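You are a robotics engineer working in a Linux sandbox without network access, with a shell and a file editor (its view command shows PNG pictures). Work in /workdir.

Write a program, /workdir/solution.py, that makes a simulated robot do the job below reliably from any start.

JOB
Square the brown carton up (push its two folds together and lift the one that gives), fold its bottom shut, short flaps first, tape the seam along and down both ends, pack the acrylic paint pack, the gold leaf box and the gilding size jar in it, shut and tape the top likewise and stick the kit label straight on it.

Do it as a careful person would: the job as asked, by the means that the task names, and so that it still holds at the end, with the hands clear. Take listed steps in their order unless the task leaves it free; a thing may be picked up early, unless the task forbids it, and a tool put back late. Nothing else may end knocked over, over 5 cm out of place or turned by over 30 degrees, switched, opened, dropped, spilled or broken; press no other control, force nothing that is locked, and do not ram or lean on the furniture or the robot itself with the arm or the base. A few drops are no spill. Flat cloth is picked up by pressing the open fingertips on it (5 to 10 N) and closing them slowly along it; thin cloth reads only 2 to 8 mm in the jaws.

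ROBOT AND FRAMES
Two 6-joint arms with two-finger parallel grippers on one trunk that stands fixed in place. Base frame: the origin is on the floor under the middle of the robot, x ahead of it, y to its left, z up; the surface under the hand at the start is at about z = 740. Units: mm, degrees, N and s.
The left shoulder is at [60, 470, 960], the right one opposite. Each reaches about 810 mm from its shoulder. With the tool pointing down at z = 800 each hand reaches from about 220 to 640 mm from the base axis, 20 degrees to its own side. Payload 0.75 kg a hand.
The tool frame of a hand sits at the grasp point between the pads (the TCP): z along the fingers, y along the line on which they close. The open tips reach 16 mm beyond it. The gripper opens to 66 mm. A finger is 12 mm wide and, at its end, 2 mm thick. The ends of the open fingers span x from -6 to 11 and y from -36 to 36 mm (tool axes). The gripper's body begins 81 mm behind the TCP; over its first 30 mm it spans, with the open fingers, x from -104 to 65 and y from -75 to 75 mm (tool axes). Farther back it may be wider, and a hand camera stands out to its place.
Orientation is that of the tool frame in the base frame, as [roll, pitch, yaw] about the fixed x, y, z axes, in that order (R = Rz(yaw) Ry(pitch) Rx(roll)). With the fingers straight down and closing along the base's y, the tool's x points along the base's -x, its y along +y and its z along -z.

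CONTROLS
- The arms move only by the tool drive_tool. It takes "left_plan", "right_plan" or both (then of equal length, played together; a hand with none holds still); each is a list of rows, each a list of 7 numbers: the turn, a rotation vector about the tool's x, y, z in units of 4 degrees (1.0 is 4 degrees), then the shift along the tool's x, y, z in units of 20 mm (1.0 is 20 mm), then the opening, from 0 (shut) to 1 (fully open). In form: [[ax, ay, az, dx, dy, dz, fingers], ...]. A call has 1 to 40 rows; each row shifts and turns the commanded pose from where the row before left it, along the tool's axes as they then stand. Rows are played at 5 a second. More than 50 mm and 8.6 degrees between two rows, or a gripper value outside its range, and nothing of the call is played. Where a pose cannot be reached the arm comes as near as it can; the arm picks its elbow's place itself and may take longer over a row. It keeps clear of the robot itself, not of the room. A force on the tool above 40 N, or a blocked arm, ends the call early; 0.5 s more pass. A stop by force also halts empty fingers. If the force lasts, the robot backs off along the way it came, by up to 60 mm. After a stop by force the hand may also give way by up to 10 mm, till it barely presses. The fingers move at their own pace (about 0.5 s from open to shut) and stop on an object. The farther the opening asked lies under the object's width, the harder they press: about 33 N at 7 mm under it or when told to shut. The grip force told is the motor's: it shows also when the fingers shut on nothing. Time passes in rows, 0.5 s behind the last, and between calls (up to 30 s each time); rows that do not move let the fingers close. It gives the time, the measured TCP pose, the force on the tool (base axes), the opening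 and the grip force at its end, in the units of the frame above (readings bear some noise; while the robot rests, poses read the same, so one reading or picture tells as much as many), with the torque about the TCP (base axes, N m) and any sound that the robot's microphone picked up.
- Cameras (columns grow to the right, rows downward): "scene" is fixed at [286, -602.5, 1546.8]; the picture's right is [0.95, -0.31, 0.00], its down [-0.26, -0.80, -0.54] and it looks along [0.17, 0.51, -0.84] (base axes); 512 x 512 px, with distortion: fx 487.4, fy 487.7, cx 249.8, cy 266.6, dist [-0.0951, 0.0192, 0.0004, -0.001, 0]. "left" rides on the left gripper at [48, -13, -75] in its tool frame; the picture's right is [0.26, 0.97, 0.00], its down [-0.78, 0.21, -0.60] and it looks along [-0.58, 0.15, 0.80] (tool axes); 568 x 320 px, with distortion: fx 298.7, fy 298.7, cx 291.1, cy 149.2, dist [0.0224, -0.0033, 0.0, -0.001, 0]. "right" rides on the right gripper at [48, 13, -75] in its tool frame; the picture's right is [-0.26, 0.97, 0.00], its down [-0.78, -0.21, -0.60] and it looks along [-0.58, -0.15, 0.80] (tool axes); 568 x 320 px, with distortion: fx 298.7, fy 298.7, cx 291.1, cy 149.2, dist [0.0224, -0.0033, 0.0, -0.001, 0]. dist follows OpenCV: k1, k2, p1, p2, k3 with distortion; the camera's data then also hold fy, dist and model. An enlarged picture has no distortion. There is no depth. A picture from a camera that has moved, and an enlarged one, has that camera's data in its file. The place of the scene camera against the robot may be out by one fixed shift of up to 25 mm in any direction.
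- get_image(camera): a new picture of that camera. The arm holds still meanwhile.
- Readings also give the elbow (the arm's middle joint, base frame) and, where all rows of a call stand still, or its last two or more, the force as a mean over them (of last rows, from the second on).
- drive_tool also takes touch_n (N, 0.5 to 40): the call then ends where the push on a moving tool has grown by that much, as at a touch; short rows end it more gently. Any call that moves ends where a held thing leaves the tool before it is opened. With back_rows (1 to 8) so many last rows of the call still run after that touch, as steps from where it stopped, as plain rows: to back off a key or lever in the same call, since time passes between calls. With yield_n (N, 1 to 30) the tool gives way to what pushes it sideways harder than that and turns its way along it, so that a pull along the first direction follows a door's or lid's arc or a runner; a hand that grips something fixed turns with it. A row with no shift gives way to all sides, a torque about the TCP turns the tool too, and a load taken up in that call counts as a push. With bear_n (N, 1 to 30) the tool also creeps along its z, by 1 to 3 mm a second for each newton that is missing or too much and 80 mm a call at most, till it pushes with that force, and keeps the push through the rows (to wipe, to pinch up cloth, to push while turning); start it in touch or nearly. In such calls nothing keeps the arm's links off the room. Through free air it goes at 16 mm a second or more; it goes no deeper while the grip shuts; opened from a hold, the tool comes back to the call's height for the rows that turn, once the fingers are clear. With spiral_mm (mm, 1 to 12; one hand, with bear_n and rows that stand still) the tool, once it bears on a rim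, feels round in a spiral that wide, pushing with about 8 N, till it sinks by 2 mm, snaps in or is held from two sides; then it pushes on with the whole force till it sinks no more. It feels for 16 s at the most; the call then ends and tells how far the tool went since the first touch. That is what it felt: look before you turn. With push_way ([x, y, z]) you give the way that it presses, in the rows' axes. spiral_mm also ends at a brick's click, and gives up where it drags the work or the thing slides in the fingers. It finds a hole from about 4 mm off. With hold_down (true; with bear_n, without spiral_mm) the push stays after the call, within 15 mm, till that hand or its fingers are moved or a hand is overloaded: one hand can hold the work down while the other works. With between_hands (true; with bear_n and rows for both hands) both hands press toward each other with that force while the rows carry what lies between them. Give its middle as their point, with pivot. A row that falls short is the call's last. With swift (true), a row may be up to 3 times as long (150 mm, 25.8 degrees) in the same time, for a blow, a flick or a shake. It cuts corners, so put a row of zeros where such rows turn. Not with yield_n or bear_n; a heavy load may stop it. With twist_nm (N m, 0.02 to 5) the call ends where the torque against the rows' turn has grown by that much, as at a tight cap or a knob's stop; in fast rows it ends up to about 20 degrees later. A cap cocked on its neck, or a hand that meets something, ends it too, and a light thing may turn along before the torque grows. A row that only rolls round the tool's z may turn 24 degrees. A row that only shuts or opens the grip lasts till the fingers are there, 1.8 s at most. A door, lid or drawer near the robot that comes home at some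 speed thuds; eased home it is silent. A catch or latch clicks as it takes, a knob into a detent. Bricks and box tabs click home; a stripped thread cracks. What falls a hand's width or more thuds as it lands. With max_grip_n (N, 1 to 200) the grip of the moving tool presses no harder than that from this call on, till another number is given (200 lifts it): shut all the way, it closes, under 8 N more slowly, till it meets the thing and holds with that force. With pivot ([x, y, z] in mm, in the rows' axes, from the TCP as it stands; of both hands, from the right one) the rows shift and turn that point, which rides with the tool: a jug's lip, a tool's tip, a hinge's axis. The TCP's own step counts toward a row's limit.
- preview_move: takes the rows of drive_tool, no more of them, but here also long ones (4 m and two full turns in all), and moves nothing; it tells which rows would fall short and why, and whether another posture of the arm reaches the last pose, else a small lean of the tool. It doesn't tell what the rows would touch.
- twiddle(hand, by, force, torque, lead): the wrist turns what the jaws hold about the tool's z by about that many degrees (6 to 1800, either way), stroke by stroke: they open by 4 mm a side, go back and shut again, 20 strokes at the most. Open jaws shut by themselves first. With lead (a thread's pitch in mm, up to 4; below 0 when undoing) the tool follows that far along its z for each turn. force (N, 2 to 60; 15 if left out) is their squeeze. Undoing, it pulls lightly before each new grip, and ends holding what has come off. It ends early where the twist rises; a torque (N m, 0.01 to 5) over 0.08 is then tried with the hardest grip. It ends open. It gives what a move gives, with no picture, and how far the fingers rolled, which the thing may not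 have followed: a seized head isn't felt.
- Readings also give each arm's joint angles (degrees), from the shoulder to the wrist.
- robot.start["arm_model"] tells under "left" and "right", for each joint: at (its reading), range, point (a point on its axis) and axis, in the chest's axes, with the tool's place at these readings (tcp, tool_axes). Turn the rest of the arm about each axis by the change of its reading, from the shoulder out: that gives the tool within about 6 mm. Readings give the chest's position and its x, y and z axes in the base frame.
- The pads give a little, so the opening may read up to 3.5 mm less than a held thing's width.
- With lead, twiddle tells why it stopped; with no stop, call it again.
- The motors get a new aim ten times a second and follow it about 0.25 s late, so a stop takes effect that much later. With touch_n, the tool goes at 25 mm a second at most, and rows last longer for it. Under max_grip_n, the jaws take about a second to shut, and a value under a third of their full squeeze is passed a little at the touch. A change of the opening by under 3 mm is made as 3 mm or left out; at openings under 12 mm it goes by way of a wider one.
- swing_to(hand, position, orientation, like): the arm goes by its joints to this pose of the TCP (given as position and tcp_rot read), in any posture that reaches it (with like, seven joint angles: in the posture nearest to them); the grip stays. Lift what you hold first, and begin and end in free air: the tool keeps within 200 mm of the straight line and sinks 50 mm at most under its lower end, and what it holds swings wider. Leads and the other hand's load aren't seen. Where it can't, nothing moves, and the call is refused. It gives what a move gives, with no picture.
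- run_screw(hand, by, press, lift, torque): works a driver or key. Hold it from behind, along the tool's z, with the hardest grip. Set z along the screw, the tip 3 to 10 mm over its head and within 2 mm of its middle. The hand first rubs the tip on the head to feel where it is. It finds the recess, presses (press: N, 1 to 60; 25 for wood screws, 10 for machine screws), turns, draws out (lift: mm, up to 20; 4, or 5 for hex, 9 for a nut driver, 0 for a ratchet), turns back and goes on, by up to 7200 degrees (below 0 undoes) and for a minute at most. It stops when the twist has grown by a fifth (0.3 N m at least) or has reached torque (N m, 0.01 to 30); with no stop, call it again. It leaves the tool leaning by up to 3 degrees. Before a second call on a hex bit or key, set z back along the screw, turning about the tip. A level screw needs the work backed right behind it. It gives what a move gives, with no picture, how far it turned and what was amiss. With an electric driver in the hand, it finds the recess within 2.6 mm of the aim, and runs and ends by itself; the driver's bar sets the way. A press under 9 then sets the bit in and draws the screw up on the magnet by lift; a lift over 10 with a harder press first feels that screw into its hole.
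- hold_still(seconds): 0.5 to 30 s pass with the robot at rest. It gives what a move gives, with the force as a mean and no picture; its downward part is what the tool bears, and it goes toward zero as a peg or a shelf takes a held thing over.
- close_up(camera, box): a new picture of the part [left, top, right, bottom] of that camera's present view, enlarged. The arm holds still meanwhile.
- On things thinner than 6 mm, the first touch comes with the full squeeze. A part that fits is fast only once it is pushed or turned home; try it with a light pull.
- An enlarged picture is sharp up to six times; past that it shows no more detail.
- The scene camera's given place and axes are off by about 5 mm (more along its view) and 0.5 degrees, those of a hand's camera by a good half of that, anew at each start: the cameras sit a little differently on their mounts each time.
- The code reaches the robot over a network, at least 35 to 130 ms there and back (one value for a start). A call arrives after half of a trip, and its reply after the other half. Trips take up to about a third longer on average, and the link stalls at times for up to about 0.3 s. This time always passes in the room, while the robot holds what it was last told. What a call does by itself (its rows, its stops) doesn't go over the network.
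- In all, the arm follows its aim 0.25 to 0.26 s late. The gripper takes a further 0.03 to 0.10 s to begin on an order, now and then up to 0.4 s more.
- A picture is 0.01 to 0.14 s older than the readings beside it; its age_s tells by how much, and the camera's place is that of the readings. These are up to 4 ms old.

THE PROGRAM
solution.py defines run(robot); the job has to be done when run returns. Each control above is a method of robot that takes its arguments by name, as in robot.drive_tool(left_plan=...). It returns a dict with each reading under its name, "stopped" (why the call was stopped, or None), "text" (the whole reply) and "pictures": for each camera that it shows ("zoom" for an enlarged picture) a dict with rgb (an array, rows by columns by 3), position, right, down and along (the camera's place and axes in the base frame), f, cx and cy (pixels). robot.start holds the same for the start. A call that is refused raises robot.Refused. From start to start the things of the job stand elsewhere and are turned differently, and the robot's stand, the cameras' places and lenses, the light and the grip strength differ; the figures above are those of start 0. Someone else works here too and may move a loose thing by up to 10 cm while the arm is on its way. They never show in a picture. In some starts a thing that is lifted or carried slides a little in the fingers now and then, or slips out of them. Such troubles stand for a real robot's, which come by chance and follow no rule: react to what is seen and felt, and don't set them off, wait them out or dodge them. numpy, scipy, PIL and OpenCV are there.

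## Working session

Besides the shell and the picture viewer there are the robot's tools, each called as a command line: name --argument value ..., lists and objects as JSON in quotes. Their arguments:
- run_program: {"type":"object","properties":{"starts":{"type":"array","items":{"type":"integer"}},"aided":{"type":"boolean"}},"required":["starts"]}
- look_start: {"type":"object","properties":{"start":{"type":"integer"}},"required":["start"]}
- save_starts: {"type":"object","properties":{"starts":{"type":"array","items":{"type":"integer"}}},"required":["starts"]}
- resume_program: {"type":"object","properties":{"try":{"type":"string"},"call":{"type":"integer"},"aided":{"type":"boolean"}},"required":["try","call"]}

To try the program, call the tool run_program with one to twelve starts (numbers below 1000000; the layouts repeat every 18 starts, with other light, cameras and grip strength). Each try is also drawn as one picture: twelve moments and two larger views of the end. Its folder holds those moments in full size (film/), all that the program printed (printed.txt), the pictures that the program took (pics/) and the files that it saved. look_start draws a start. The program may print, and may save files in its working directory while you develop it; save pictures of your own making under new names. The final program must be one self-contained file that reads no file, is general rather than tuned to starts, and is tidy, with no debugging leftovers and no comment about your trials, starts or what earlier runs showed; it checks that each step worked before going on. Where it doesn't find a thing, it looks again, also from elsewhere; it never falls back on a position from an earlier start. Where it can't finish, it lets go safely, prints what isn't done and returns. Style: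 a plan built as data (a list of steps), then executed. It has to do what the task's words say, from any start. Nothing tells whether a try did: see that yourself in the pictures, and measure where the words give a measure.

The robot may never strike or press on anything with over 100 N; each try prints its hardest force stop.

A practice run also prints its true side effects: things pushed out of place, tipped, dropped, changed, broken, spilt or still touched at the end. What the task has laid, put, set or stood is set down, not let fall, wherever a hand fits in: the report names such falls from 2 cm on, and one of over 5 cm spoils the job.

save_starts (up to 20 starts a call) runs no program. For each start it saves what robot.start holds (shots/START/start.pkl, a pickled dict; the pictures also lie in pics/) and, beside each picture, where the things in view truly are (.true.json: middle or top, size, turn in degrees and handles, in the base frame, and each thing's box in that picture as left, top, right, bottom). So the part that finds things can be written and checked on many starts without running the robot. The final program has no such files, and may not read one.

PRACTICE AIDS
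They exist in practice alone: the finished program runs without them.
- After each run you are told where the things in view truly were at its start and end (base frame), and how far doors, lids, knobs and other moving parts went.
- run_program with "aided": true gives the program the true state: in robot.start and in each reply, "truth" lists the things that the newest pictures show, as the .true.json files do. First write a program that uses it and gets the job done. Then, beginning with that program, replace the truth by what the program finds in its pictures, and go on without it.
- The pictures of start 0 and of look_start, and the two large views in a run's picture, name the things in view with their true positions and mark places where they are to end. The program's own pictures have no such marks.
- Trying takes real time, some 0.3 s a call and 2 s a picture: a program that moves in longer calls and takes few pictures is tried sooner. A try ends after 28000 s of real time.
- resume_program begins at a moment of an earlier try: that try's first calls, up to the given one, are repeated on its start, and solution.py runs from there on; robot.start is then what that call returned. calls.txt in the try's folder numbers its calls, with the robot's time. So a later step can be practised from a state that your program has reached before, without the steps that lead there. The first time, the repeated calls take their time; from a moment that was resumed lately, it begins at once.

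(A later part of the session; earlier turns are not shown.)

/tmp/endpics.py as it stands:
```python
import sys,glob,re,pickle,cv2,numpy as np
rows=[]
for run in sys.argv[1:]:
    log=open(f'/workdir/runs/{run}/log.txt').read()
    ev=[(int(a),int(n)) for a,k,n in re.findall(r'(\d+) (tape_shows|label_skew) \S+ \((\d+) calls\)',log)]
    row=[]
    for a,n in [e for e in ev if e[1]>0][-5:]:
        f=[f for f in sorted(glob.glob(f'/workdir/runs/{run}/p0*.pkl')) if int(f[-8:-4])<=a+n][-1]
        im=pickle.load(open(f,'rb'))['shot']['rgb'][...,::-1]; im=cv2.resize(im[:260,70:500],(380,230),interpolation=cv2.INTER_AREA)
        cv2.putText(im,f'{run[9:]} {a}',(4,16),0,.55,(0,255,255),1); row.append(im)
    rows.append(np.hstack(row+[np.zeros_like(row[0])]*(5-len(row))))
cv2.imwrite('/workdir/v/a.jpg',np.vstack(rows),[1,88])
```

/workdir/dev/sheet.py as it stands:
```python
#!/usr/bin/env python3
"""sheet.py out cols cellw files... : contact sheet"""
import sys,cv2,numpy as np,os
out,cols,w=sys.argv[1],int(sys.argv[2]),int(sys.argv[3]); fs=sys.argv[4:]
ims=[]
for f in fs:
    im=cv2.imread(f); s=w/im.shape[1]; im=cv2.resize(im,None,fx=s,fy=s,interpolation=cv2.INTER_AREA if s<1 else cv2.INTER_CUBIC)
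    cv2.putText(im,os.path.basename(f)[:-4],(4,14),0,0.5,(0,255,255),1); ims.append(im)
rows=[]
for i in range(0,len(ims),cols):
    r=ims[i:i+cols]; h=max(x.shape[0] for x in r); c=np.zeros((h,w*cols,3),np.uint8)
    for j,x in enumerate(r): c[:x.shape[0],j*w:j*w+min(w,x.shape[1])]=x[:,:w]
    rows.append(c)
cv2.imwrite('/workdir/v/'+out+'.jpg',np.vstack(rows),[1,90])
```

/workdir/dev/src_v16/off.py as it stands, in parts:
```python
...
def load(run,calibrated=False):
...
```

```bash
cd /workdir; python /tmp/endpics.py $(cd runs; ls -d 134_*); sed -n '/^== 1 /,/^== 3 /p' runs/134_start4052/log.txt | cut -c1-190 | head -120
```

```text
== 1 lay the flat carton ready (call 66, t 208, real 588)
      67 confirm True [59/59 d1.7 n1 p2] gold leaf box [321.4  93.4] -1
      74 confirm True [57/58 d1.5 n1 p2] gold leaf box [320.9  93. ] -0
    79 lift     l [319  92 839] e[-1.5 -0.7  0.9] r0.2 F[ 0  1 -5] w49.0
    83 down     l [300 402 758] e[-0.4 -0.2 -0.6] r0.4 F[ 0 -2  6] w49.0
      85 find None [67/68 d1.2 n1 p2] gold leaf box [301.5 403. ] 1
      92 confirm True [195/197 d0.6 n1 p3] ly [ 390.1 -163.8  746.1] x [ 27.9 -96.    0. ] z [-96.  -27.9   0. ] sh 2 fl [0. 0.]
     100 confirm True [121/128 d1.0 n1 p3] ly [ 389.7 -164.2  746.1] x [ 27.9 -96.    0. ] z [-96.  -27.9   0. ] sh 2 fl [0. 0.]
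   104 take     l [333 -50 755] e[-1.9 -0.2  0.9] r0.3 F[-1  2  9] w0.0 | r [ 404 -280  757] e[1.  0.2 2.7] r0.7 F[-6 -2 16] w0.0
   105 move     l [307 -61 754] e[-8.  -1.   0.2] r1.1 F[-5  5 11] w0.0 | r [ 322 -305  757] e[ 6.6 -5.5  3.4] r1.6 F[6 0 0] w0.0
     108 find None [133/134 d0.7 n1 p3] ly [ 344.2 -185.7  746.1] x [  4.5 -99.9  -0. ] z [-99.9  -4.5   0. ] sh 2 fl [0. 0.]
== 2 push its folds together and lift the one that gives (call 111, t 294, real 733)
     115 confirm False [97/102 d2.2 n1 p3] ly [ 347.  -188.5  746.1] x [   0.8 -100.    -0. ] z [-100.    -0.8    0. ] sh 2 fl [0. 0.]
     118 find None [249/267 d0.5 n1 p3] ly [ 343.6 -185.5  746.1] x [  4.3 -99.9  -0. ] z [-99.9  -4.3   0. ] sh 2 fl [0. 0.]
     132 confirm False [105/110 d2.2 n1 p3] ly [ 343.6 -185.5  746.1] x [  4.3 -99.9  -0. ] z [-99.9  -4.3   0. ] sh 2 fl [0. 0.]
     135 find None [243/267 d0.5 n1 p3] ly [ 343.7 -185.6  746.1] x [  4.3 -99.9  -0. ] z [-99.9  -4.3   0. ] sh 2 fl [0. 0.]
     149 confirm False [109/116 d2.3 n1 p3] ly [ 343.7 -185.6  746.1] x [  4.3 -99.9  -0. ] z [-99.9  -4.3   0. ] sh 2 fl [0. 0.]
     152 find None [243/264 d0.5 n1 p3] ly [ 343.9 -185.9  746.1] x [  4.3 -99.9  -0. ] z [-99.9  -4.3   0. ] sh 2 fl [0. 0.]
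     166 confirm False [105/110 d2.2 n1 p3] ly [ 347.9 -188.5  746.1] x [   1.1 -100.    -0. ] z [-100.    -1.1    0. ] sh 2 fl [0. 0.]
     169 find None [255/269 d0.4 n1 p3] ly [ 343.8 -185.5  746.1] x [  4.3 -99.9  -0. ] z [-99.9  -4.3   0. ] sh 2 fl [0. 0.]
     183 confirm False [109/113 d2.1 n1 p3] ly [ 347.9 -188.6  746.1] x [   1.2 -100.    -0. ] z [-100.    -1.2    0. ] sh 2 fl [0. 0.]
     186 find None [252/269 d0.5 n1 p3] ly [ 343.9 -185.7  746.1] x [  4.3 -99.9  -0. ] z [-99.9  -4.3   0. ] sh 2 fl [0. 0.]
     200 confirm False [110/114 d2.1 n1 p3] ly [ 347.8 -188.6  746.1] x [   1.2 -100.    -0. ] z [-100.    -1.2    0. ] sh 2 fl [0. 0.]
     203 find None [253/269 d0.5 n1 p3] ly [ 343.5 -185.6  746.1] x [  4.2 -99.9  -0. ] z [-99.9  -4.2   0. ] sh 2 fl [0. 0.]
!! Setback at 'push its folds together and lift the one that gives': the carton does not stay in one place
   215 away     r [ 363 -204 1072] e[-2.8 -4.1  8.1] r1.4 F[ 1 -1 -5] w66.0
   216 away     l [ 287  -61 1023] e[ 0.6  0.6 -1.2] r0.2 F[ 1  1 -6] w65.5
     216 find None [291/297 d0.4 n1 p3] ly [ 344.  -185.3  746.1] x [  4.4 -99.9  -0. ] z [-99.9  -4.4   0. ] sh 2 fl [0. 0.]
     219 find None [286/295 d0.4 n1 p3] ly [ 343.7 -185.3  746.1] x [  4.4 -99.9  -0. ] z [-99.9  -4.4   0. ] sh 2 fl [0. 0.]
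== 2 push its folds together and lift the one that gives (call 222, t 438, real 872)
     222 find None [289/298 d0.4 n1 p3] ly [ 343.6 -185.3  746.1] x [  4.3 -99.9  -0. ] z [-99.9  -4.3   0. ] sh 2 fl [0. 0.]
     229 confirm False [111/116 d2.2 n1 p3] ly [ 343.6 -185.3  746.1] x [  4.3 -99.9  -0. ] z [-99.9  -4.3   0. ] sh 2 fl [0. 0.]
     232 find None [243/262 d0.5 n1 p3] ly [ 344.1 -185.5  746.1] x [  4.4 -99.9  -0. ] z [-99.9  -4.4   0. ] sh 2 fl [0. 0.]
     246 confirm False [109/115 d2.3 n1 p3] ly [ 344.1 -185.5  746.1] x [  4.4 -99.9  -0. ] z [-99.9  -4.4   0. ] sh 2 fl [0. 0.]
     249 find None [244/266 d0.5 n1 p3] ly [ 343.8 -185.5  746.1] x [  4.5 -99.9  -0. ] z [-99.9  -4.5   0. ] sh 2 fl [0. 0.]
     263 confirm False [110/116 d2.2 n1 p3] ly [ 343.8 -185.5  746.1] x [  4.5 -99.9  -0. ] z [-99.9  -4.5   0. ] sh 2 fl [0. 0.]
     266 find None [244/265 d0.5 n1 p3] ly [ 343.7 -185.6  746.1] x [  4.4 -99.9  -0. ] z [-99.9  -4.4   0. ] sh 2 fl [0. 0.]
     280 confirm False [107/113 d2.3 n1 p3] ly [ 343.7 -185.6  746.1] x [  4.4 -99.9  -0. ] z [-99.9  -4.4   0. ] sh 2 fl [0. 0.]
     283 find None [240/264 d0.5 n1 p3] ly [ 343.9 -185.7  746.1] x [  4.4 -99.9  -0. ] z [-99.9  -4.4   0. ] sh 2 fl [0. 0.]
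     297 confirm False [108/112 d2.3 n1 p3] ly [ 343.9 -185.7  746.1] x [  4.4 -99.9  -0. ] z [-99.9  -4.4   0. ] sh 2 fl [0. 0.]
     300 find None [245/263 d0.5 n1 p3] ly [ 343.7 -185.6  746.1] x [  4.4 -99.9  -0. ] z [-99.9  -4.4   0. ] sh 2 fl [0. 0.]
     314 confirm False [109/114 d2.2 n1 p3] ly [ 343.7 -185.6  746.1] x [  4.4 -99.9  -0. ] z [-99.9  -4.4   0. ] sh 2 fl [0. 0.]
     317 find None [241/263 d0.5 n1 p3] ly [ 344.1 -185.6  746.1] x [  4.6 -99.9  -0. ] z [-99.9  -4.6   0. ] sh 2 fl [0. 0.]
!! Setback at 'push its folds together and lift the one that gives': the carton does not stay in one place
   329 away     r [ 359 -201 1071] e[-2.4 -4.   7.5] r1.5 F[ 0  0 -4] w66.0
   330 away     l [ 282  -56 1023] e[ 0.6  2.  -0.4] r0.3 F[ 1  0 -5] w65.5
     330 find None [291/299 d0.4 n1 p3] ly [ 343.7 -185.5  746.1] x [  4.4 -99.9  -0. ] z [-99.9  -4.4   0. ] sh 2 fl [0. 0.]
     333 find None [289/299 d0.4 n1 p3] ly [ 343.7 -185.5  746.1] x [  4.4 -99.9  -0. ] z [-99.9  -4.4   0. ] sh 2 fl [0. 0.]
== 2 push its folds together and lift the one that gives (call 336, t 582, real 1003)
     336 find None [288/299 d0.4 n1 p3] ly [ 343.5 -185.5  746.1] x [  4.3 -99.9  -0. ] z [-99.9  -4.3   0. ] sh 2 fl [0. 0.]
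     345 confirm True [93/99 d0.9 n1 p3] ly [ 343.8 -185.2  746.1] x [  4.5 -99.9  -0. ] z [-99.9  -4.5   0. ] sh 2 fl [0. 0.]
     353 confirm True [97/107 d0.8 n1 p3] ly [ 343.9 -185.   746.1] x [  4.7 -99.9  -0. ] z [-99.9  -4.7   0. ] sh 2 fl [0. 0.]
   357 down     l [335   1 742] e[-0.7  0.1  0.1] r0.3 F[-4  9  8] w0.0 | r [ 353 -387  741] e[ 0.6 -1.6  0.7] r0.4 F[-4 -2  8] w0.0
   358 touch    l [336  -2 742] e[0.7 2.3 0.4] r0.3 F[-4  8  8] w0.0 | r [ 354 -369  745] e[ 2.4 -2.5  1.1] r0.6 F[ 0 -1 -6] w0.0
      STOP stopped in row 9 (left hand): the force on the tool passed its limit at 40 N (the readings are from after the stop); the commanded pose is now the measured one
   359 squeeze  l [325  -5 743] e[0. 0. 0.] r0.0 F[1 1 3] w0.0 | r [ 352 -369  746] e[0. 0. 0.] r0.0 F[ 4 -1 -1] w0.0
!! Setback at 'push its folds together and lift the one that gives': a move was stopped: stopped in row 9 (left hand): the force on the tool passed its limit at 40 N (the readings are from a
   361 away     r [ 351 -382  817] e[1.3 0.9 2.5] r1.0 F[ 0  1 -6] w11.6
   362 away     l [319  24 811] e[ 0.1 -4.7  9.2] r1.2 F[ 4 -6 -6] w12.6
     362 find None [76/79 d1.1 n1 p3] ly [ 342.8 -191.   746.1] x [  7.3 -99.7  -0. ] z [-99.7  -7.3   0. ] sh 2 fl [0. 0.]
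     365 find None [74/79 d1.1 n1 p3] ly [ 342.9 -191.1  746.1] x [  7.3 -99.7  -0. ] z [-99.7  -7.3   0. ] sh 2 fl [0. 0.]
== 2 push its folds together and lift the one that gives (call 368, t 620, real 1041)
     368 find None [75/79 d1.1 n1 p3] ly [ 342.8 -191.2  746.1] x [  7.3 -99.7  -0. ] z [-99.7  -7.3   0. ] sh 2 fl [0. 0.]
     375 confirm False [108/110 d2.3 n1 p3] ly [ 342.8 -191.2  746.1] x [  7.3 -99.7  -0. ] z [-99.7  -7.3   0. ] sh 2 fl [0. 0.]
     378 find None [215/237 d0.5 n1 p3] ly [ 342.7 -191.4  746.1] x [  7.1 -99.7  -0. ] z [-99.7  -7.1   0. ] sh 2 fl [0. 0.]
     392 confirm False [106/109 d2.2 n1 p3] ly [ 346.  -194.4  746.1] x [  3.6 -99.9  -0. ] z [-99.9  -3.6   0. ] sh 2 fl [0. 0.]
     395 find None [221/241 d0.5 n1 p3] ly [ 342.6 -191.4  746.1] x [  6.9 -99.8  -0. ] z [-99.8  -6.9   0. ] sh 2 fl [0. 0.]
     409 confirm False [105/111 d2.4 n1 p3] ly [ 342.6 -191.4  746.1] x [  6.9 -99.8  -0. ] z [-99.8  -6.9   0. ] sh 2 fl [0. 0.]
     412 find None [219/242 d0.5 n1 p3] ly [ 342.5 -191.3  746.1] x [  7.2 -99.7  -0. ] z [-99.7  -7.2   0. ] sh 2 fl [0. 0.]
     426 confirm False [106/109 d2.3 n1 p3] ly [ 342.5 -191.3  746.1] x [  7.2 -99.7  -0. ] z [-99.7  -7.2   0. ] sh 2 fl [0. 0.]
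     429 find None [219/242 d0.5 n1 p3] ly [ 342.6 -191.5  746.1] x [  7.1 -99.8  -0. ] z [-99.8  -7.1   0. ] sh 2 fl [0. 0.]
     443 confirm False [105/110 d2.2 n1 p3] ly [ 342.6 -191.5  746.1] x [  7.1 -99.8  -0. ] z [-99.8  -7.1   0. ] sh 2 fl [0. 0.]
     446 find None [215/230 d0.5 n1 p3] ly [ 342.6 -191.5  746.1] x [  7.  -99.8  -0. ] z [-99.8  -7.    0. ] sh 2 fl [0. 0.]
     460 confirm False [99/108 d2.4 n1 p3] ly [ 342.6 -191.5  746.1] x [  7.  -99.8  -0. ] z [-99.8  -7.    0. ] sh 2 fl [0. 0.]
     463 find None [218/237 d0.5 n1 p3] ly [ 342.6 -191.3  746.1] x [  7.1 -99.7  -0. ] z [-99.7  -7.1   0. ] sh 2 fl [0. 0.]
!! Setback at 'push its folds together and lift the one that gives': the carton does not stay in one place
   475 away     r [ 359 -204 1063] e[-0.7 -1.3 -0.8] r0.3 F[ 0 -1 -5] w66.0
   476 away     l [ 282  -63 1024] e[ 1.   1.6 -0.2] r0.4 F[ 2  0 -5] w66.0
     476 find None [286/296 d0.4 n1 p3] ly [ 342.7 -191.2  746.1] x [  7.  -99.8  -0. ] z [-99.8  -7.    0. ] sh 2 fl [0. 0.]
     479 find None [285/295 d0.4 n1 p3] ly [ 342.5 -191.2  746.1] x [  7.  -99.8  -0. ] z [-99.8  -7.    0. ] sh 2 fl [0. 0.]
== 2 push its folds together and lift the one that gives (call 482, t 764, real 1169)
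     482 find None [286/298 d0.4 n1 p3] ly [ 342.5 -191.1  746.1] x [  7.  -99.8  -0. ] z [-99.8  -7.    0. ] sh 2 fl [0. 0.]
     489 confirm False [100/105 d2.3 n1 p3] ly [ 342.5 -191.1  746.1] x [  7.  -99.8  -0. ] z [-99.8  -7.    0. ] sh 2 fl [0. 0.]
     492 find None [215/237 d0.5 n1 p3] ly [ 342.5 -191.5  746.1] x [  7.1 -99.7  -0. ] z [-99.7  -7.1   0. ] sh 2 fl [0. 0.]
     506 confirm False [98/105 d2.4 n1 p3] ly [ 342.5 -191.5  746.1] x [  7.1 -99.7  -0. ] z [-99.7  -7.1   0. ] sh 2 fl [0. 0.]
     509 find None [215/235 d0.5 n1 p3] ly [ 342.6 -191.4  746.1] x [  7.  -99.8  -0. ] z [-99.8  -7.    0. ] sh 2 fl [0. 0.]
     523 confirm False [110/118 d2.4 n1 p3] ly [ 342.6 -191.4  746.1] x [  7.  -99.8  -0. ] z [-99.8  -7.    0. ] sh 2 fl [0. 0.]
     526 find None [213/228 d0.5 n1 p3] ly [ 342.7 -191.7  746.1] x [  7.  -99.8  -0. ] z [-99.8  -7.    0. ] sh 2 fl [0. 0.]
     540 confirm False [108/112 d2.3 n1 p3] ly [ 342.7 -191.7  746.1] x [  7.  -99.8  -0. ] z [-99.8  -7.    0. ] sh 2 fl [0. 0.]
     543 find None [213/232 d0.5 n1 p3] ly [ 342.6 -191.4  746.1] x [  7.2 -99.7  -0. ] z [-99.7  -7.2   0. ] sh 2 fl [0. 0.]
     557 confirm False [108/113 d2.3 n1 p3] ly [ 342.6 -191.4  746.1] x [  7.2 -99.7  -0. ] z [-99.7  -7.2   0. ] sh 2 fl [0. 0.]
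     560 find None [213/228 d0.5 n1 p3] ly [ 342.6 -191.3  746.1] x [  7.  -99.8  -0. ] z [-99.8  -7.    0. ] sh 2 fl [0. 0.]
     574 confirm False [108/117 d2.4 n1 p3] ly [ 342.6 -191.3  746.1] x [  7.  -99.8  -0. ] z [-99.8  -7.    0. ] sh 2 fl [0. 0.]
     577 find None [212/228 d0.5 n1 p3] ly [ 342.6 -191.4  746.1] x [  7.1 -99.7  -0. ] z [-99.7  -7.1   0. ] sh 2 fl [0. 0.]
!! Setback at 'push its folds together and lift the one that gives': the carton does not stay in one place
   589 away     r [ 359 -204 1064] e[-1.  -1.8  0. ] r0.3 F[ 0 -2 -6] w66.0
   590 away     l [ 282  -64 1023] e[ 1.4  0.7 -0.7] r0.3 F[ 2  0 -5] w66.0
     590 find None [288/294 d0.4 n1 p3] ly [ 342.6 -191.6  746.1] x [  7.  -99.8  -0. ] z [-99.8  -7.    0. ] sh 2 fl [0. 0.]
     593 find None [289/295 d0.4 n1 p3] ly [ 342.5 -191.5  746.1] x [  7.  -99.8  -0. ] z [-99.8  -7.    0. ] sh 2 fl [0. 0.]
== 2 push its folds together and lift the one that gives (call 596, t 908, real 1299)
     596 find None [287/296 d0.4 n1 p3] ly [ 342.4 -191.4  746.1] x [  7.  -99.8  -0. ] z [-99.8  -7.    0. ] sh 2 fl [0. 0.]
     605 confirm True [86/89 d0.9 n1 p3] ly [ 342.9 -191.   746.1] x [  7.3 -99.7  -0. ] z [-99.7  -7.3   0. ] sh 2 fl [0. 0.]
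     613 confirm True [89/98 d0.8 n1 p3] ly [ 342.8 -190.9  746.1] x [  7.3 -99.7  -0. ] z [-99.7  -7.3   0. ] sh 2 fl [0. 0.]
   617 down     l [330  -5 742] e[0.7 0.2 0.3] r0.3 F[-2  4  5] w0.0 | r [ 358 -391  741] e[ 2.2 -0.6  0.8] r0.9 F[ 1 -2  5] w0.0
   618 touch    l [332  -8 742] e[2.1 2.8 0.7] r0.3 F[-4  9  9] w0.0 | r [ 358 -373  746] e[ 2.7 -1.2  1.8] r0.9 F[-2 -1 -5] w0.0
   619 squeeze  l [324  -8 742] e[-5.6 -0.2  0.5] r1.1 F[ 5 20  4] w0.0 | r [ 353 -370  747] e[-2.   3.9  3.3] r2.2 F[  0 -28   0] w0.0
   620 lift     l [322  -9 742] e[-7.7 -1.   0.6] r1.3 F[ 1 10  1] w0.0 | r [ 354 -347  824] e[-0.1  6.9  6.1] r1.9 F[  7 -10   3] w0.0
   623 ease     l [326 -10 742] e[-3.8 -1.9  0.3] r0.7 F[-1  1 -2] w0.0 | r [ 356 -365  798] e[ 1.5 -1.3  0.8] r0.8 F[-4 -2  2] w0.0
     624 find None [236/238 d0.7 n1 p3] ly [ 340.2 -184.7  775.1] x [  9.  -99.6  -0. ] z [-99.6  -9.    0. ] sh 25 fl [1. 1.]
== 3 square the carton up (call 636, t 974, real 1361)
```

View /workdir/v/a.jpg

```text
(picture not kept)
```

```bash
cd /workdir; sed -n '/^== 5 /,/^== 8 /p' runs/134_start4050/log.txt | cut -c1-165 | grep -v -E " (take|move|away) " | head -75; python dev/sheet.py a 3 620 runs/134_start4052/look_0115_confirm.jpg runs/134_start4052/look_*tape_shows.jpg runs/134_start4052/look_*label_skew.jpg runs/134_start4058/look_*tape_shows.jpg
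```

```text
== 5 stand it bottom up (call 194, t 430, real 862)
     199 confirm True [103/108 d2.8 n1 p3] ly [ 390.8 -129.1  818.5] x [  -1.2 -100.    -0. ] z [-100.     1.2    0. ] sh 89 fl [2. 1.]
     203 confirm True [115/119 d1.5 n1 p3] ly [ 390.7 -127.5  818.5] x [  -1.5 -100.    -0. ] z [-100.     1.5    0. ] sh 89 fl [3. 1.]
     213 find None [143/151 d1.2 n1 p3] up [ 383.7 -141.5  866.5] az 127.0 tilt 0 sh 89 fl [-1.  1. -3. -1.] [-1.  0.  1. -0.]
== 6 fold the short bottom flaps (call 216, t 473, real 910)
     220 confirm True [189/190 d0.7 n1 p3] up [ 383.2 -142.2  866.5] az 127.2 tilt 0 sh 89 fl [-2.  1. -2. -1.] [-1. -0.  1. -0.]
     228 confirm True [174/179 d0.8 n1 p3] up [ 383.2 -142.2  866.5] az 127.1 tilt 0 sh 89 fl [-2.  1. -3. -1.] [-1. -0.  1.  0.]
   232 fold     l [332 -95 894] e[1.5 0.2 2.8] r0.3 F[  8 -16   2] w0.0 | r [ 414 -204  891] e[0.4 2.2 0. ] r0.3 F[0 5 6] w0.0
     234 find None [337/407 d0.5 n2 p3] up [ 383.2 -145.1  866.5] az 129.0 tilt 0 sh 88 fl [-1. 76.  3. 76.] [-1.  1.  3.  0.]
== 7 fold the long bottom flaps (call 242, t 530, real 969)
!! Setback at 'fold the long bottom flaps': no room or reach to fold the long flaps
     245 find None [388/443 d0.5 n2 p3] up [ 382.8 -145.4  866.5] az 129.1 tilt 0 sh 87 fl [-1. 76.  3. 76.] [-1.  2.  3.  0.]
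     248 find None [296/343 d0.5 n2 p3] up [ 383.4 -144.8  866.5] az 128.5 tilt 0 sh 88 fl [-2. 76.  2. 76.] [-1.  2.  3.  0.]
     256 find None [295/347 d0.5 n2 p3] up [ 382.7 -145.5  866.5] az 129.4 tilt 0 sh 87 fl [-2. 76.  4. 76.] [-1.  2.  3.  0.]
== 7 fold the long bottom flaps (call 259, t 542, real 988)
     259 find None [294/350 d0.5 n2 p3] up [ 382.8 -145.4  866.5] az 129.4 tilt 0 sh 87 fl [-2. 76.  4. 76.] [-1.  2.  3.  0.]
!! Setback at 'fold the long bottom flaps': no room or reach to fold the long flaps
     265 find None [318/360 d0.5 n2 p3] up [ 382.7 -144.9  866.5] az 128.9 tilt 0 sh 87 fl [-2. 76.  3. 76.] [-1.  2.  3.  0.]
== 5 stand it bottom up (call 268, t 550, real 998)
     273 confirm True [100/100 d1.8 n1 p3] up [ 383.2 -144.7  866.5] az 128.1 tilt 0 sh 89 fl [-2. 76.  1. 76.] [-1.  1.  3.  0.]
     281 confirm True [92/99 d1.7 n1 p3] up [ 383.2 -144.6  866.5] az 128.0 tilt 0 sh 89 fl [-2. 76.  1. 76.] [-1.  1.  3.  0.]
     287 find None [259/281 d0.5 n1 p3] up [ 390.2 -151.8  866.5] az 129.4 tilt 0 sh 88 fl [-1. 76.  2. 76.] [-0.  1.  3.  1.]
!! Setback at 'stand it bottom up': it has not worked
     300 find None [303/343 d0.5 n2 p3] up [ 390.3 -151.7  866.5] az 129.4 tilt 0 sh 88 fl [-0. 76.  2. 76.] [ 0.  1.  3. -0.]
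== 5 stand it bottom up (call 303, t 610, real 1056)
     303 find None [301/336 d0.6 n1 p3] up [ 390.  -151.8  866.5] az 129.3 tilt 0 sh 88 fl [ 0. 76.  2. 76.] [1. 1. 3. 1.]
     310 confirm True [100/100 d1.9 n1 p3] up [ 390.  -152.2  866.5] az 128.4 tilt 0 sh 88 fl [-3. 76.  1. 76.] [1. 0. 3. 1.]
     318 confirm True [97/99 d1.5 n1 p3] up [ 390.3 -151.8  866.5] az 128.5 tilt 0 sh 88 fl [-2. 76.  1. 76.] [1. 0. 3. 1.]
     324 find None [251/263 d0.5 n1 p3] up [ 374.9 -154.8  866.5] az 125.3 tilt 0 sh 88 fl [-0. 76.  2. 76.] [1. 1. 2. 1.]
     334 find None [253/269 d0.5 n1 p3] up [ 374.7 -154.7  866.5] az 125.2 tilt 0 sh 87 fl [-0. 76.  2. 76.] [1. 1. 2. 1.]
     342 find None [250/268 d0.5 n1 p3] up [ 374.7 -154.7  866.5] az 125.3 tilt 0 sh 87 fl [-0. 76.  2. 76.] [1. 1. 2. 1.]
== 7 fold the long bottom flaps (call 345, t 660, real 1108)
     345 find None [252/268 d0.5 n1 p3] up [ 374.6 -154.7  866.5] az 125.3 tilt 0 sh 88 fl [-0. 76.  2. 76.] [1. 1. 3. 1.]
     353 confirm True [104/106 d1.9 n1 p3] up [ 374.5 -155.2  866.5] az 124.7 tilt 0 sh 88 fl [-2. 76.  2. 76.] [1. 1. 3. 0.]
     360 confirm True [126/145 d1.4 n1 p3] up [ 375.7 -154.7  866.5] az 124.8 tilt 0 sh 88 fl [-0. 76.  2. 76.] [-0.  1.  2.  0.]
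   364 press    r [ 397 -139  909] e[1.8 0.9 0.6] r0.4 F[2 1 6] w66.0
   367 fold     l [ 305 -100  934] e[-0.7  0.3  2.6] r0.7 F[ 0 -1  5] w2.7
     368 update None [99/101 d1.9 n1 p3] up [ 373.9 -155.8  866.5] az 125.1 tilt 0 sh 88 fl [-1. 88. 76. 88.] [-0.  1.  2.  0.]
   377 fold     r [ 446 -208  943] e[1.  0.4 3.2] r0.6 F[4 2 4] w2.7
     378 update None [117/123 d1.0 n1 p3] up [ 371.5 -153.3  866.5] az 123.3 tilt 0 sh 88 fl [66. 88. 42. 88.] [-0.  1.  1.  0.]
   390 catch    l [ 328 -108  953] e[-3.2 -1.9  8.8] r0.9 F[ 0 -2  8] w63.0
   392 press    l [ 330 -109  924] e[-12.9   0.5  -1.9] r1.9 F[-3  6 16] w49.8
     392 find None [105/107 d0.8 n1 p3] up [ 373.9 -154.7  866.5] az 123.1 tilt 0 sh 88 fl [90. 90. 90. 90.] [-0.  1. -1. -0.]
== 8 tape the bottom (call 395, t 737, real 1204)
```

View /workdir/v/a.jpg

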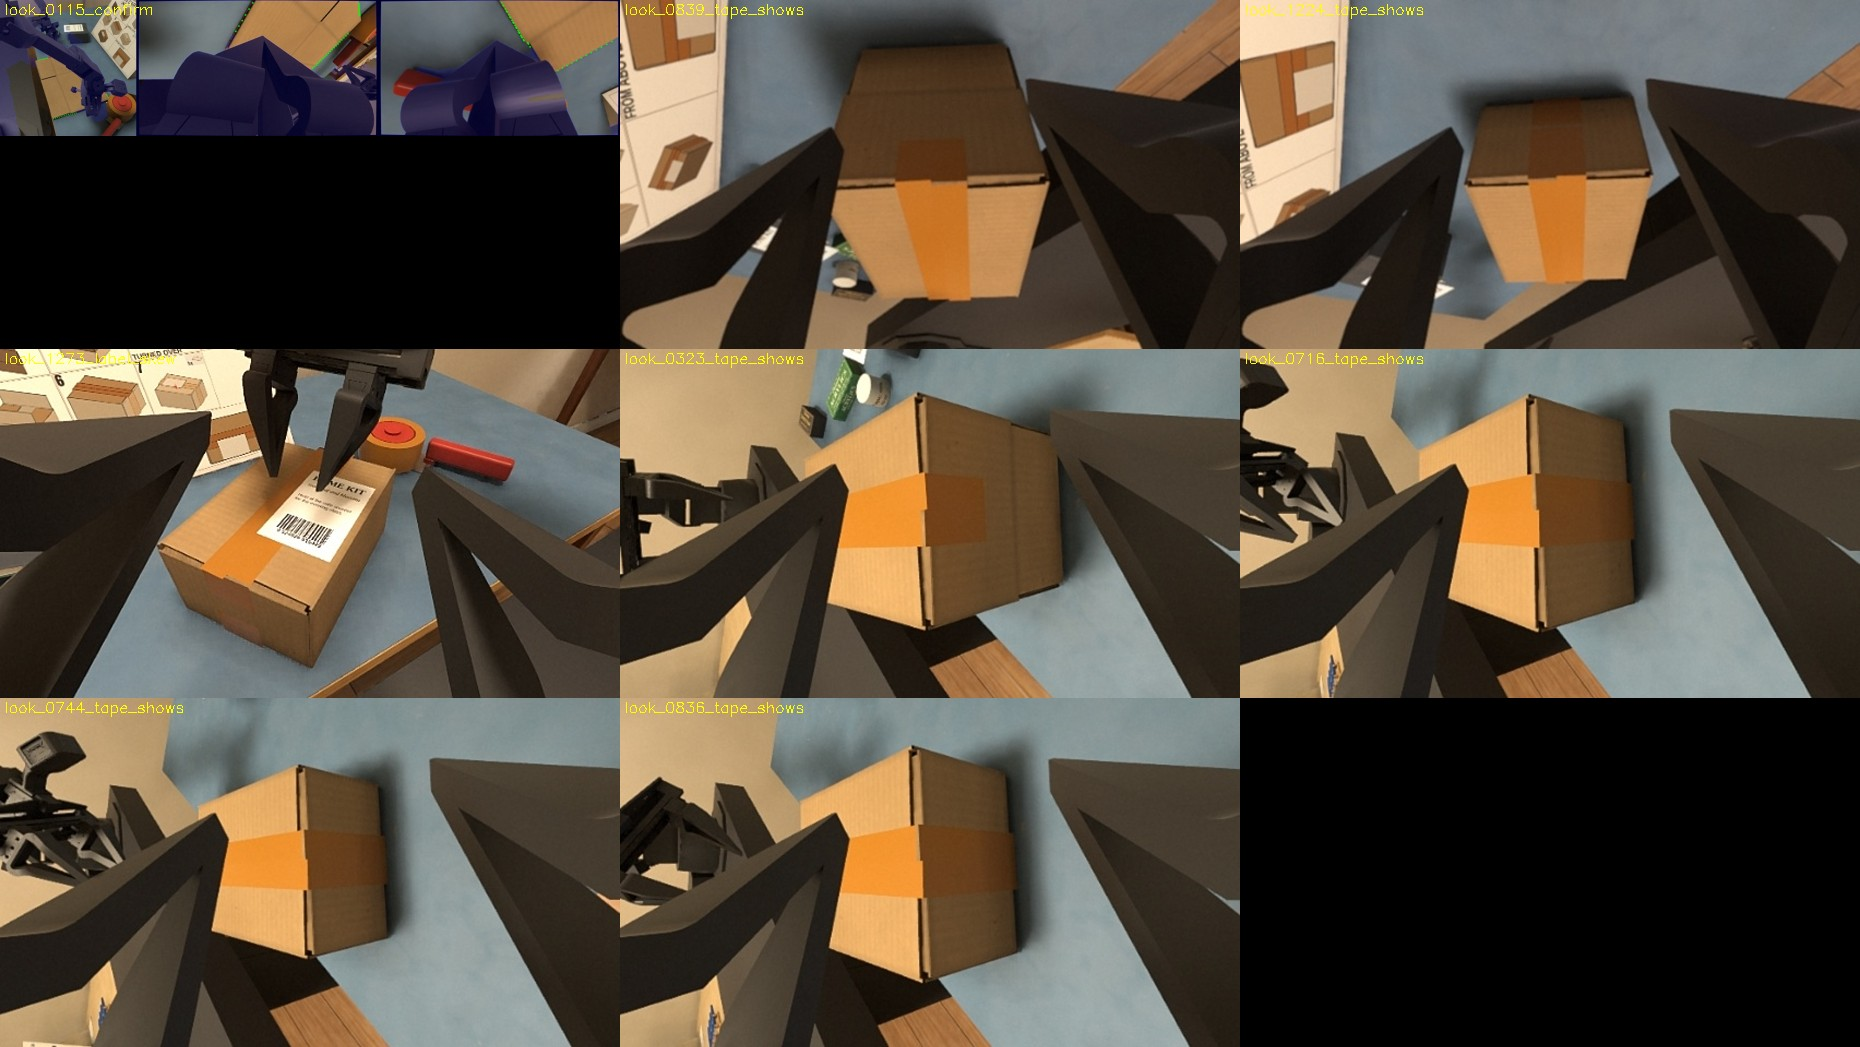

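```bash
cd /workdir; export OMP_NUM_THREADS=1; sed -n '/^def long_flap_track/,/^# ------.*taping/p' src/s5_steps.py | head -5; grep -n "^def " src/s5_steps.py | sed -n 38,75p; sed -n '/^== 21 /,/^== 19 \|^== 20 /p' runs/134_start4057/log.txt | cut -c1-165 | grep -E "find|!!|==|confirm|lift|down" | head -40; python - <<'E'
import pickle,glob,cv2,numpy as np
ims=[]
for f in sorted(glob.glob('/workdir/runs/134_start4058/p07[1-5]*.pkl')):
    n=int(f[-8:-4]); r=pickle.load(open(f,'rb'))
    if 716<n<760 and r['cam']=='left':
        im=r['shot']['rgb'][...,::-1].copy(); cv2.putText(im,str(n),(5,20),0,.7,(0,255,255),2); ims.append(im)
ims=ims[:6]+[ims[0]*0]*(6-len(ims[:6]))
cv2.imwrite('/workdir/v/a.jpg',np.vstack([np.hstack(ims[:3]),np.hstack(ims[3:])]))
E
```

```text
668:def long_flap_legs(carton, side, last, pitch, roll, from_above):
681:def closing_move(job, carton):
704:def check_pinch(*arms):
708:def fold_long_flaps(job):
750:def cover_flaps(job):
758:def spread_move(job, carton, walls):
782:def spread_flaps(job, walls):
799:def gun_grip(dip, spot=(-40, -18, 0), roll=180):
805:def gun_grasp(arm, dip):
812:def stroke_legs(carton, dip, bite):
853:def stroke_move(job, carton):
865:def steadying_track(job, carton):
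878:def sealing_move(job, carton):
890:def tape_shows(job):
907:def take_gun(job, dips):
921:def tape_seam(job):
965:def spots_near(pose):
970:def toppling_move(job, home):
988:def overturning_move(job, home):
1022:def righting_move(job, home):
1028:def return_gun(job):
1044:def tow_to_sealing(job):
1059:def item_grasps(arm, item, turns=(0,), tilts=(0, 14, -14, 26, -26)):
1069:def item_pick(item, grasp, room):
1077:def free_poses(scene, item, moves):
1090:def aside_move(job, item, moves):
1101:def set_aside(job, items, moves):
1115:def slot_puts(job, carton, item, slots):
1127:def stowing_move(job, carton, item):
1137:def packing_move(job, carton):
1150:def pack_item(job, index):
1161:def item_shows(job, item):
1175:def peeling_legs(feeder, pinch):
1186:def laying_legs(spot, pinch):
1199:def dabbing_legs(spot, dip):
1212:def label_spot(carton):
1216:def label_move(job, carton):
1230:def make_room_for_label(job):
== 21 tape the top (call 634, t 1308, real 2038)
     636 confirm False [117/154 d0.9 n1 p3] tape gun [ 507.7 -382.6] -6
     639 find None [172/230 d0.7 n24 p2] tape gun [ 507.9 -382.7] -6
     646 confirm True [122/153 d0.8 n1 p3] tape gun [ 507.9 -382.4] -6
     650 confirm True [110/145 d1.0 n1 p3] tape gun [ 508.5 -382.6] -6
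   656 lift     r [ 475 -398  855] e[-1.8 -1.1 -4. ] r0.7 F[ -1   0 -10] w21.7
!! Setback at 'tape the top': a move was stopped: stopped in row 6 (right hand): the held thing left the tool; the commanded pose is now the measured one
     691 find None [53/74 d1.9 n19 p5] tape gun [ 293.8 -417.8] 101
== 17 have the tape gun in its place (call 706, t 1467, real 2408)
     706 find None [40/59 d1.4 n21 p2] tape gun [ 300.5 -418. ] 88
     711 confirm False [49/62 d1.5 n1 p2] tape gun [ 300.  -417.2] 87
     713 find None [61/73 d1.4 n17 p2] tape gun [ 300.  -417.3] 86
!! Setback at 'have the tape gun in its place': no room or reach to lay the tape gun flat
== 17 have the tape gun in its place (call 721, t 1520, real 2478)
     721 find None [62/74 d1.2 n2 p2] tape gun [ 299.8 -417. ] 86
     723 find None [62/74 d1.2 n2 p2] tape gun [ 299.6 -416.8] 86
!! Setback at 'have the tape gun in its place': no room or reach to lay the tape gun flat
== 17 have the tape gun in its place (call 728, t 1526, real 2486)
     728 find None [61/74 d1.1 n2 p2] tape gun [ 299.8 -416.7] 86
     730 find None [61/74 d1.1 n2 p2] tape gun [ 299.8 -416.7] 86
     733 confirm True [53/66 d1.5 n1 p2] tape gun [ 300.4 -417.9] 86
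     738 confirm True [34/43 d2.0 n1 p2] tape gun [ 300.5 -417.7] 86
   743 lift     r [ 261 -580  800] e[ 0.2 -1.6  1.9] r0.4 F[ 0 -1 -6] w21.7
   751 down     r [ 397 -387  764] e[8.3 0.4 9.4] r1.8 F[ 1 -1  6] w21.7
     753 find None [114/144 d0.8 n6 p2] tape gun [ 526.9 -384. ] -7
     755 find None [194/256 d0.7 n24 p2] tape gun [ 527.  -384.8] -7
     761 confirm True [109/144 d1.0 n1 p2] tape gun [ 527.2 -384.1] -7
     765 confirm True [124/160 d0.8 n1 p2] tape gun [ 526.8 -384.2] -7
   770 lift     r [ 492 -399  856] e[-0.9 -0.6 -1.8] r0.7 F[ -1   0 -10] w21.7
   777 down     r [ 476 -396  759] e[1.3 0.9 0.4] r0.6 F[-3  0  2] w21.7
     779 find None [80/86 d1.1 n1 p2] up [ 372.1 -159.5  792.2] az 123.1 tilt 0 sh 93 fl [90. 90. 90. 90.] [90. 90. 90. 90.]
     781 find None [238/251 d0.7 n1 p3] up [ 372.4 -159.   792.2] az 123.1 tilt 0 sh 93 fl [90. 90. 90. 90.] [90. 90. 90. 90.]
     788 find None [237/252 d0.6 n1 p3] up [ 372.2 -159.2  792.2] az 122.9 tilt 0 sh 93 fl [90. 90. 90. 90.] [90. 90. 90. 90.]
     791 find None [234/251 d0.6 n1 p3] up [ 372.1 -159.2  792.2] az 123.0 tilt 0 sh 93 fl [90. 90. 90. 90.] [90. 90. 90. 90.]
     799 find None [237/251 d0.7 n1 p3] up [ 372.5 -159.8  792.2] az 123.1 tilt 0 sh 93 fl [90. 90. 90. 90.] [90. 90. 90. 90.]
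== 22 have the tape gun in its place (call 802, t 1646, real 2664)
== 23 make room for the label (call 802, t 1646, real 2664)
     802 find None [84/84 d1.0 n1 p1] label feeder [585.6 182.6] 24
     803 find None [236/252 d0.7 n1 p3] up [ 372.4 -159.8  792.2] az 123.1 tilt 0 sh 93 fl [90. 90. 90. 90.] [90. 90. 90. 90.]
== 24 stick the label on (call 806, t 1646, real 2669)
```

View /workdir/v/a.jpg

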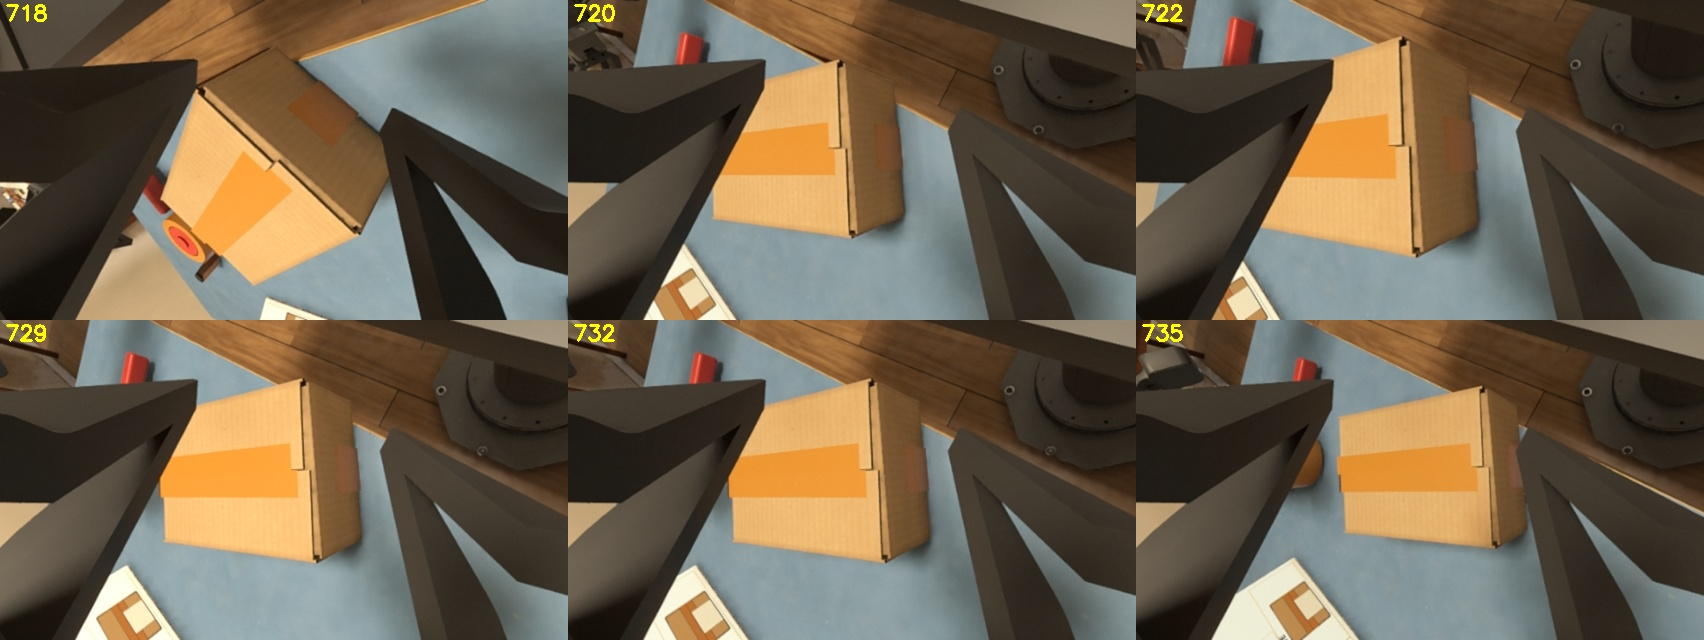

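```bash
cd /workdir; ls src; cat src/final.sh; grep -n "def confirm" -A60 src/s4_2eyes.py
```

```text
build.sh
cfg.json
dev_common.py
dev_log.py
dry.py
final.sh
off.py
s1_geom.py
s2_arm.py
s3_world.py
s4_1pic.py
s4_2eyes.py
s5_steps.py
s6_main.py
#!/bin/bash
cd /workdir/src; cat s1_geom.py s2_arm.py s3_world.py s4_1pic.py s4_2eyes.py s5_steps.py s6_main.py > ../solution.py
python - <<'P'
import ast,re,collections
src=open('/workdir/solution.py').read(); t=ast.parse(src)
words=collections.Counter(re.findall(r'[A-Za-z_]\w*',src))
names=set()
for n in ast.walk(t):
    if isinstance(n,(ast.FunctionDef,ast.ClassDef)): names.add(n.name)
    elif isinstance(n,ast.Name) and isinstance(n.ctx,ast.Store): names.add(n.id)
    elif isinstance(n,ast.alias): names.add(n.asname or n.name)
    elif isinstance(n,ast.arg): names.add(n.arg)
    elif isinstance(n,ast.Attribute) and isinstance(n.ctx,ast.Store): names.add(n.attr)
print('lines',src.count('\n'),'longest',max(map(len,src.splitlines())),'once:',sorted(n for n in names if words[n]==1))
P
219:    def confirm(self, thing, tolerance, leniency):
220-        """Whether the thing is where it is believed to be, by what shows as the arms stand. For a close
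221-        fit, even a single edge is worth heeding."""
222-        sighting = self.refine(thing, self.glance(*extent(thing)))
223-        near = offset_between(thing, sighting.thing) < tolerance + leniency + sighting.fit.doubt
224-        sighting.tell(thing, roughly=thing.close_fit)
225-        hidden = sighting.fit.shown < min(12, 4 + 3 * sighting.fit.matched + leniency)
226-        return hidden or (near and sighting.fit.share > SURE - .09 * leniency)
227-
228-    def discover(self, things, pictures=()):
229-        """Search the whole table for the things, from ever more places."""
230-        missing, pictures = list(things), list(pictures)
231-        for spots in LOOKOUTS:
232-            for x, y in spots:
233-                arm = self.rig.left if y > -100 else self.rig.right
234-                if arm.is_free:
235-                    pictures += self.face(arm, vec(x, y, TABLE), 160)
236-            pictures.append(self.snap(self.fixed))
237-            for thing in list(missing):
238-                best = best_sighting(sighting for posture in thing.postures()
239-                                     for sighting in self.locate(posture, pictures))
240-                if best and (self.sight([best.thing], pictures).tell(thing)
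241-                             or self.sight([best.thing], self.views(*extent(best.thing))).tell(thing)):
242-                    missing = [other for other in missing if other is not thing]
243-            if not missing:
244-                return pictures
245-        raise Trouble("cannot find the " + " and the ".join(thing.name for thing in missing))
246-
247-    def table_edges(self, pictures):
248-        """How near and how far to the left the table shows."""
249-        xs, ys = np.arange(150, 900, 5.0), np.arange(-900, 650, 5.0)
250-        grid = np.stack(np.meshgrid(xs, ys, [TABLE], indexing="ij"), -1)[:, :, 0]
251-        shows = np.any([picture.shares("table", grid) > .6 for picture in pictures], 0)
252-        return xs[shows.sum(1) > 40].min(), ys[shows.sum(0) > 20].max()
253-
254-    def calibration_views(self, arm, point, count=10):
255-        """Pictures of what lies at the point from postures that differ much."""
256-        self.rest(self.rig.other(arm), point)
257-        choices, chosen = self.viewpoints(arm, point, (300, 350, 400, 470)), [arm.joints]
258-        for _ in range(min(count, len(choices))):
259-            apart = np.linalg.norm((choices[:, None] - chosen) * vec(2, 2, 1.5, 1, 1, .6), axis=-1)
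260-            chosen.append(choices[apart.min(1).argmax()])
261-        chosen, pictures = chosen[1:], []
262-        while chosen:
263-            joints = chosen.pop(np.argmin(sweep(np.array(chosen) - arm.joints)))
264-            with suppress(NoWay):
265-                self.rig.travel(arm, joints, self.scene.room(), 1.0)
266-                pictures.append(self.snap(self.hands[arm]))
267-        return pictures
268-
269-    def calibrate(self, carton, pictures):
270-        """Find the errors of joints and cameras with which all pictures show one flat carton."""
271-        def sketch(values):
272-            rows = values[12:].reshape(5, 6).copy()
273-            self.fixed.error = rows[0]
274-            for i, (arm, camera) in enumerate(self.hands.items()):
275-                arm.offsets, camera.error = rows[1 + i], rows[3 + i]
276-            return carton.varied(values[:12]).boxes()
277-
278-        spread = np.r_[2 * carton.spread, SCENE_CAMERA_ERROR, JOINT_ERROR, JOINT_ERROR,
279-                       HAND_CAMERA_ERROR, HAND_CAMERA_ERROR]
```

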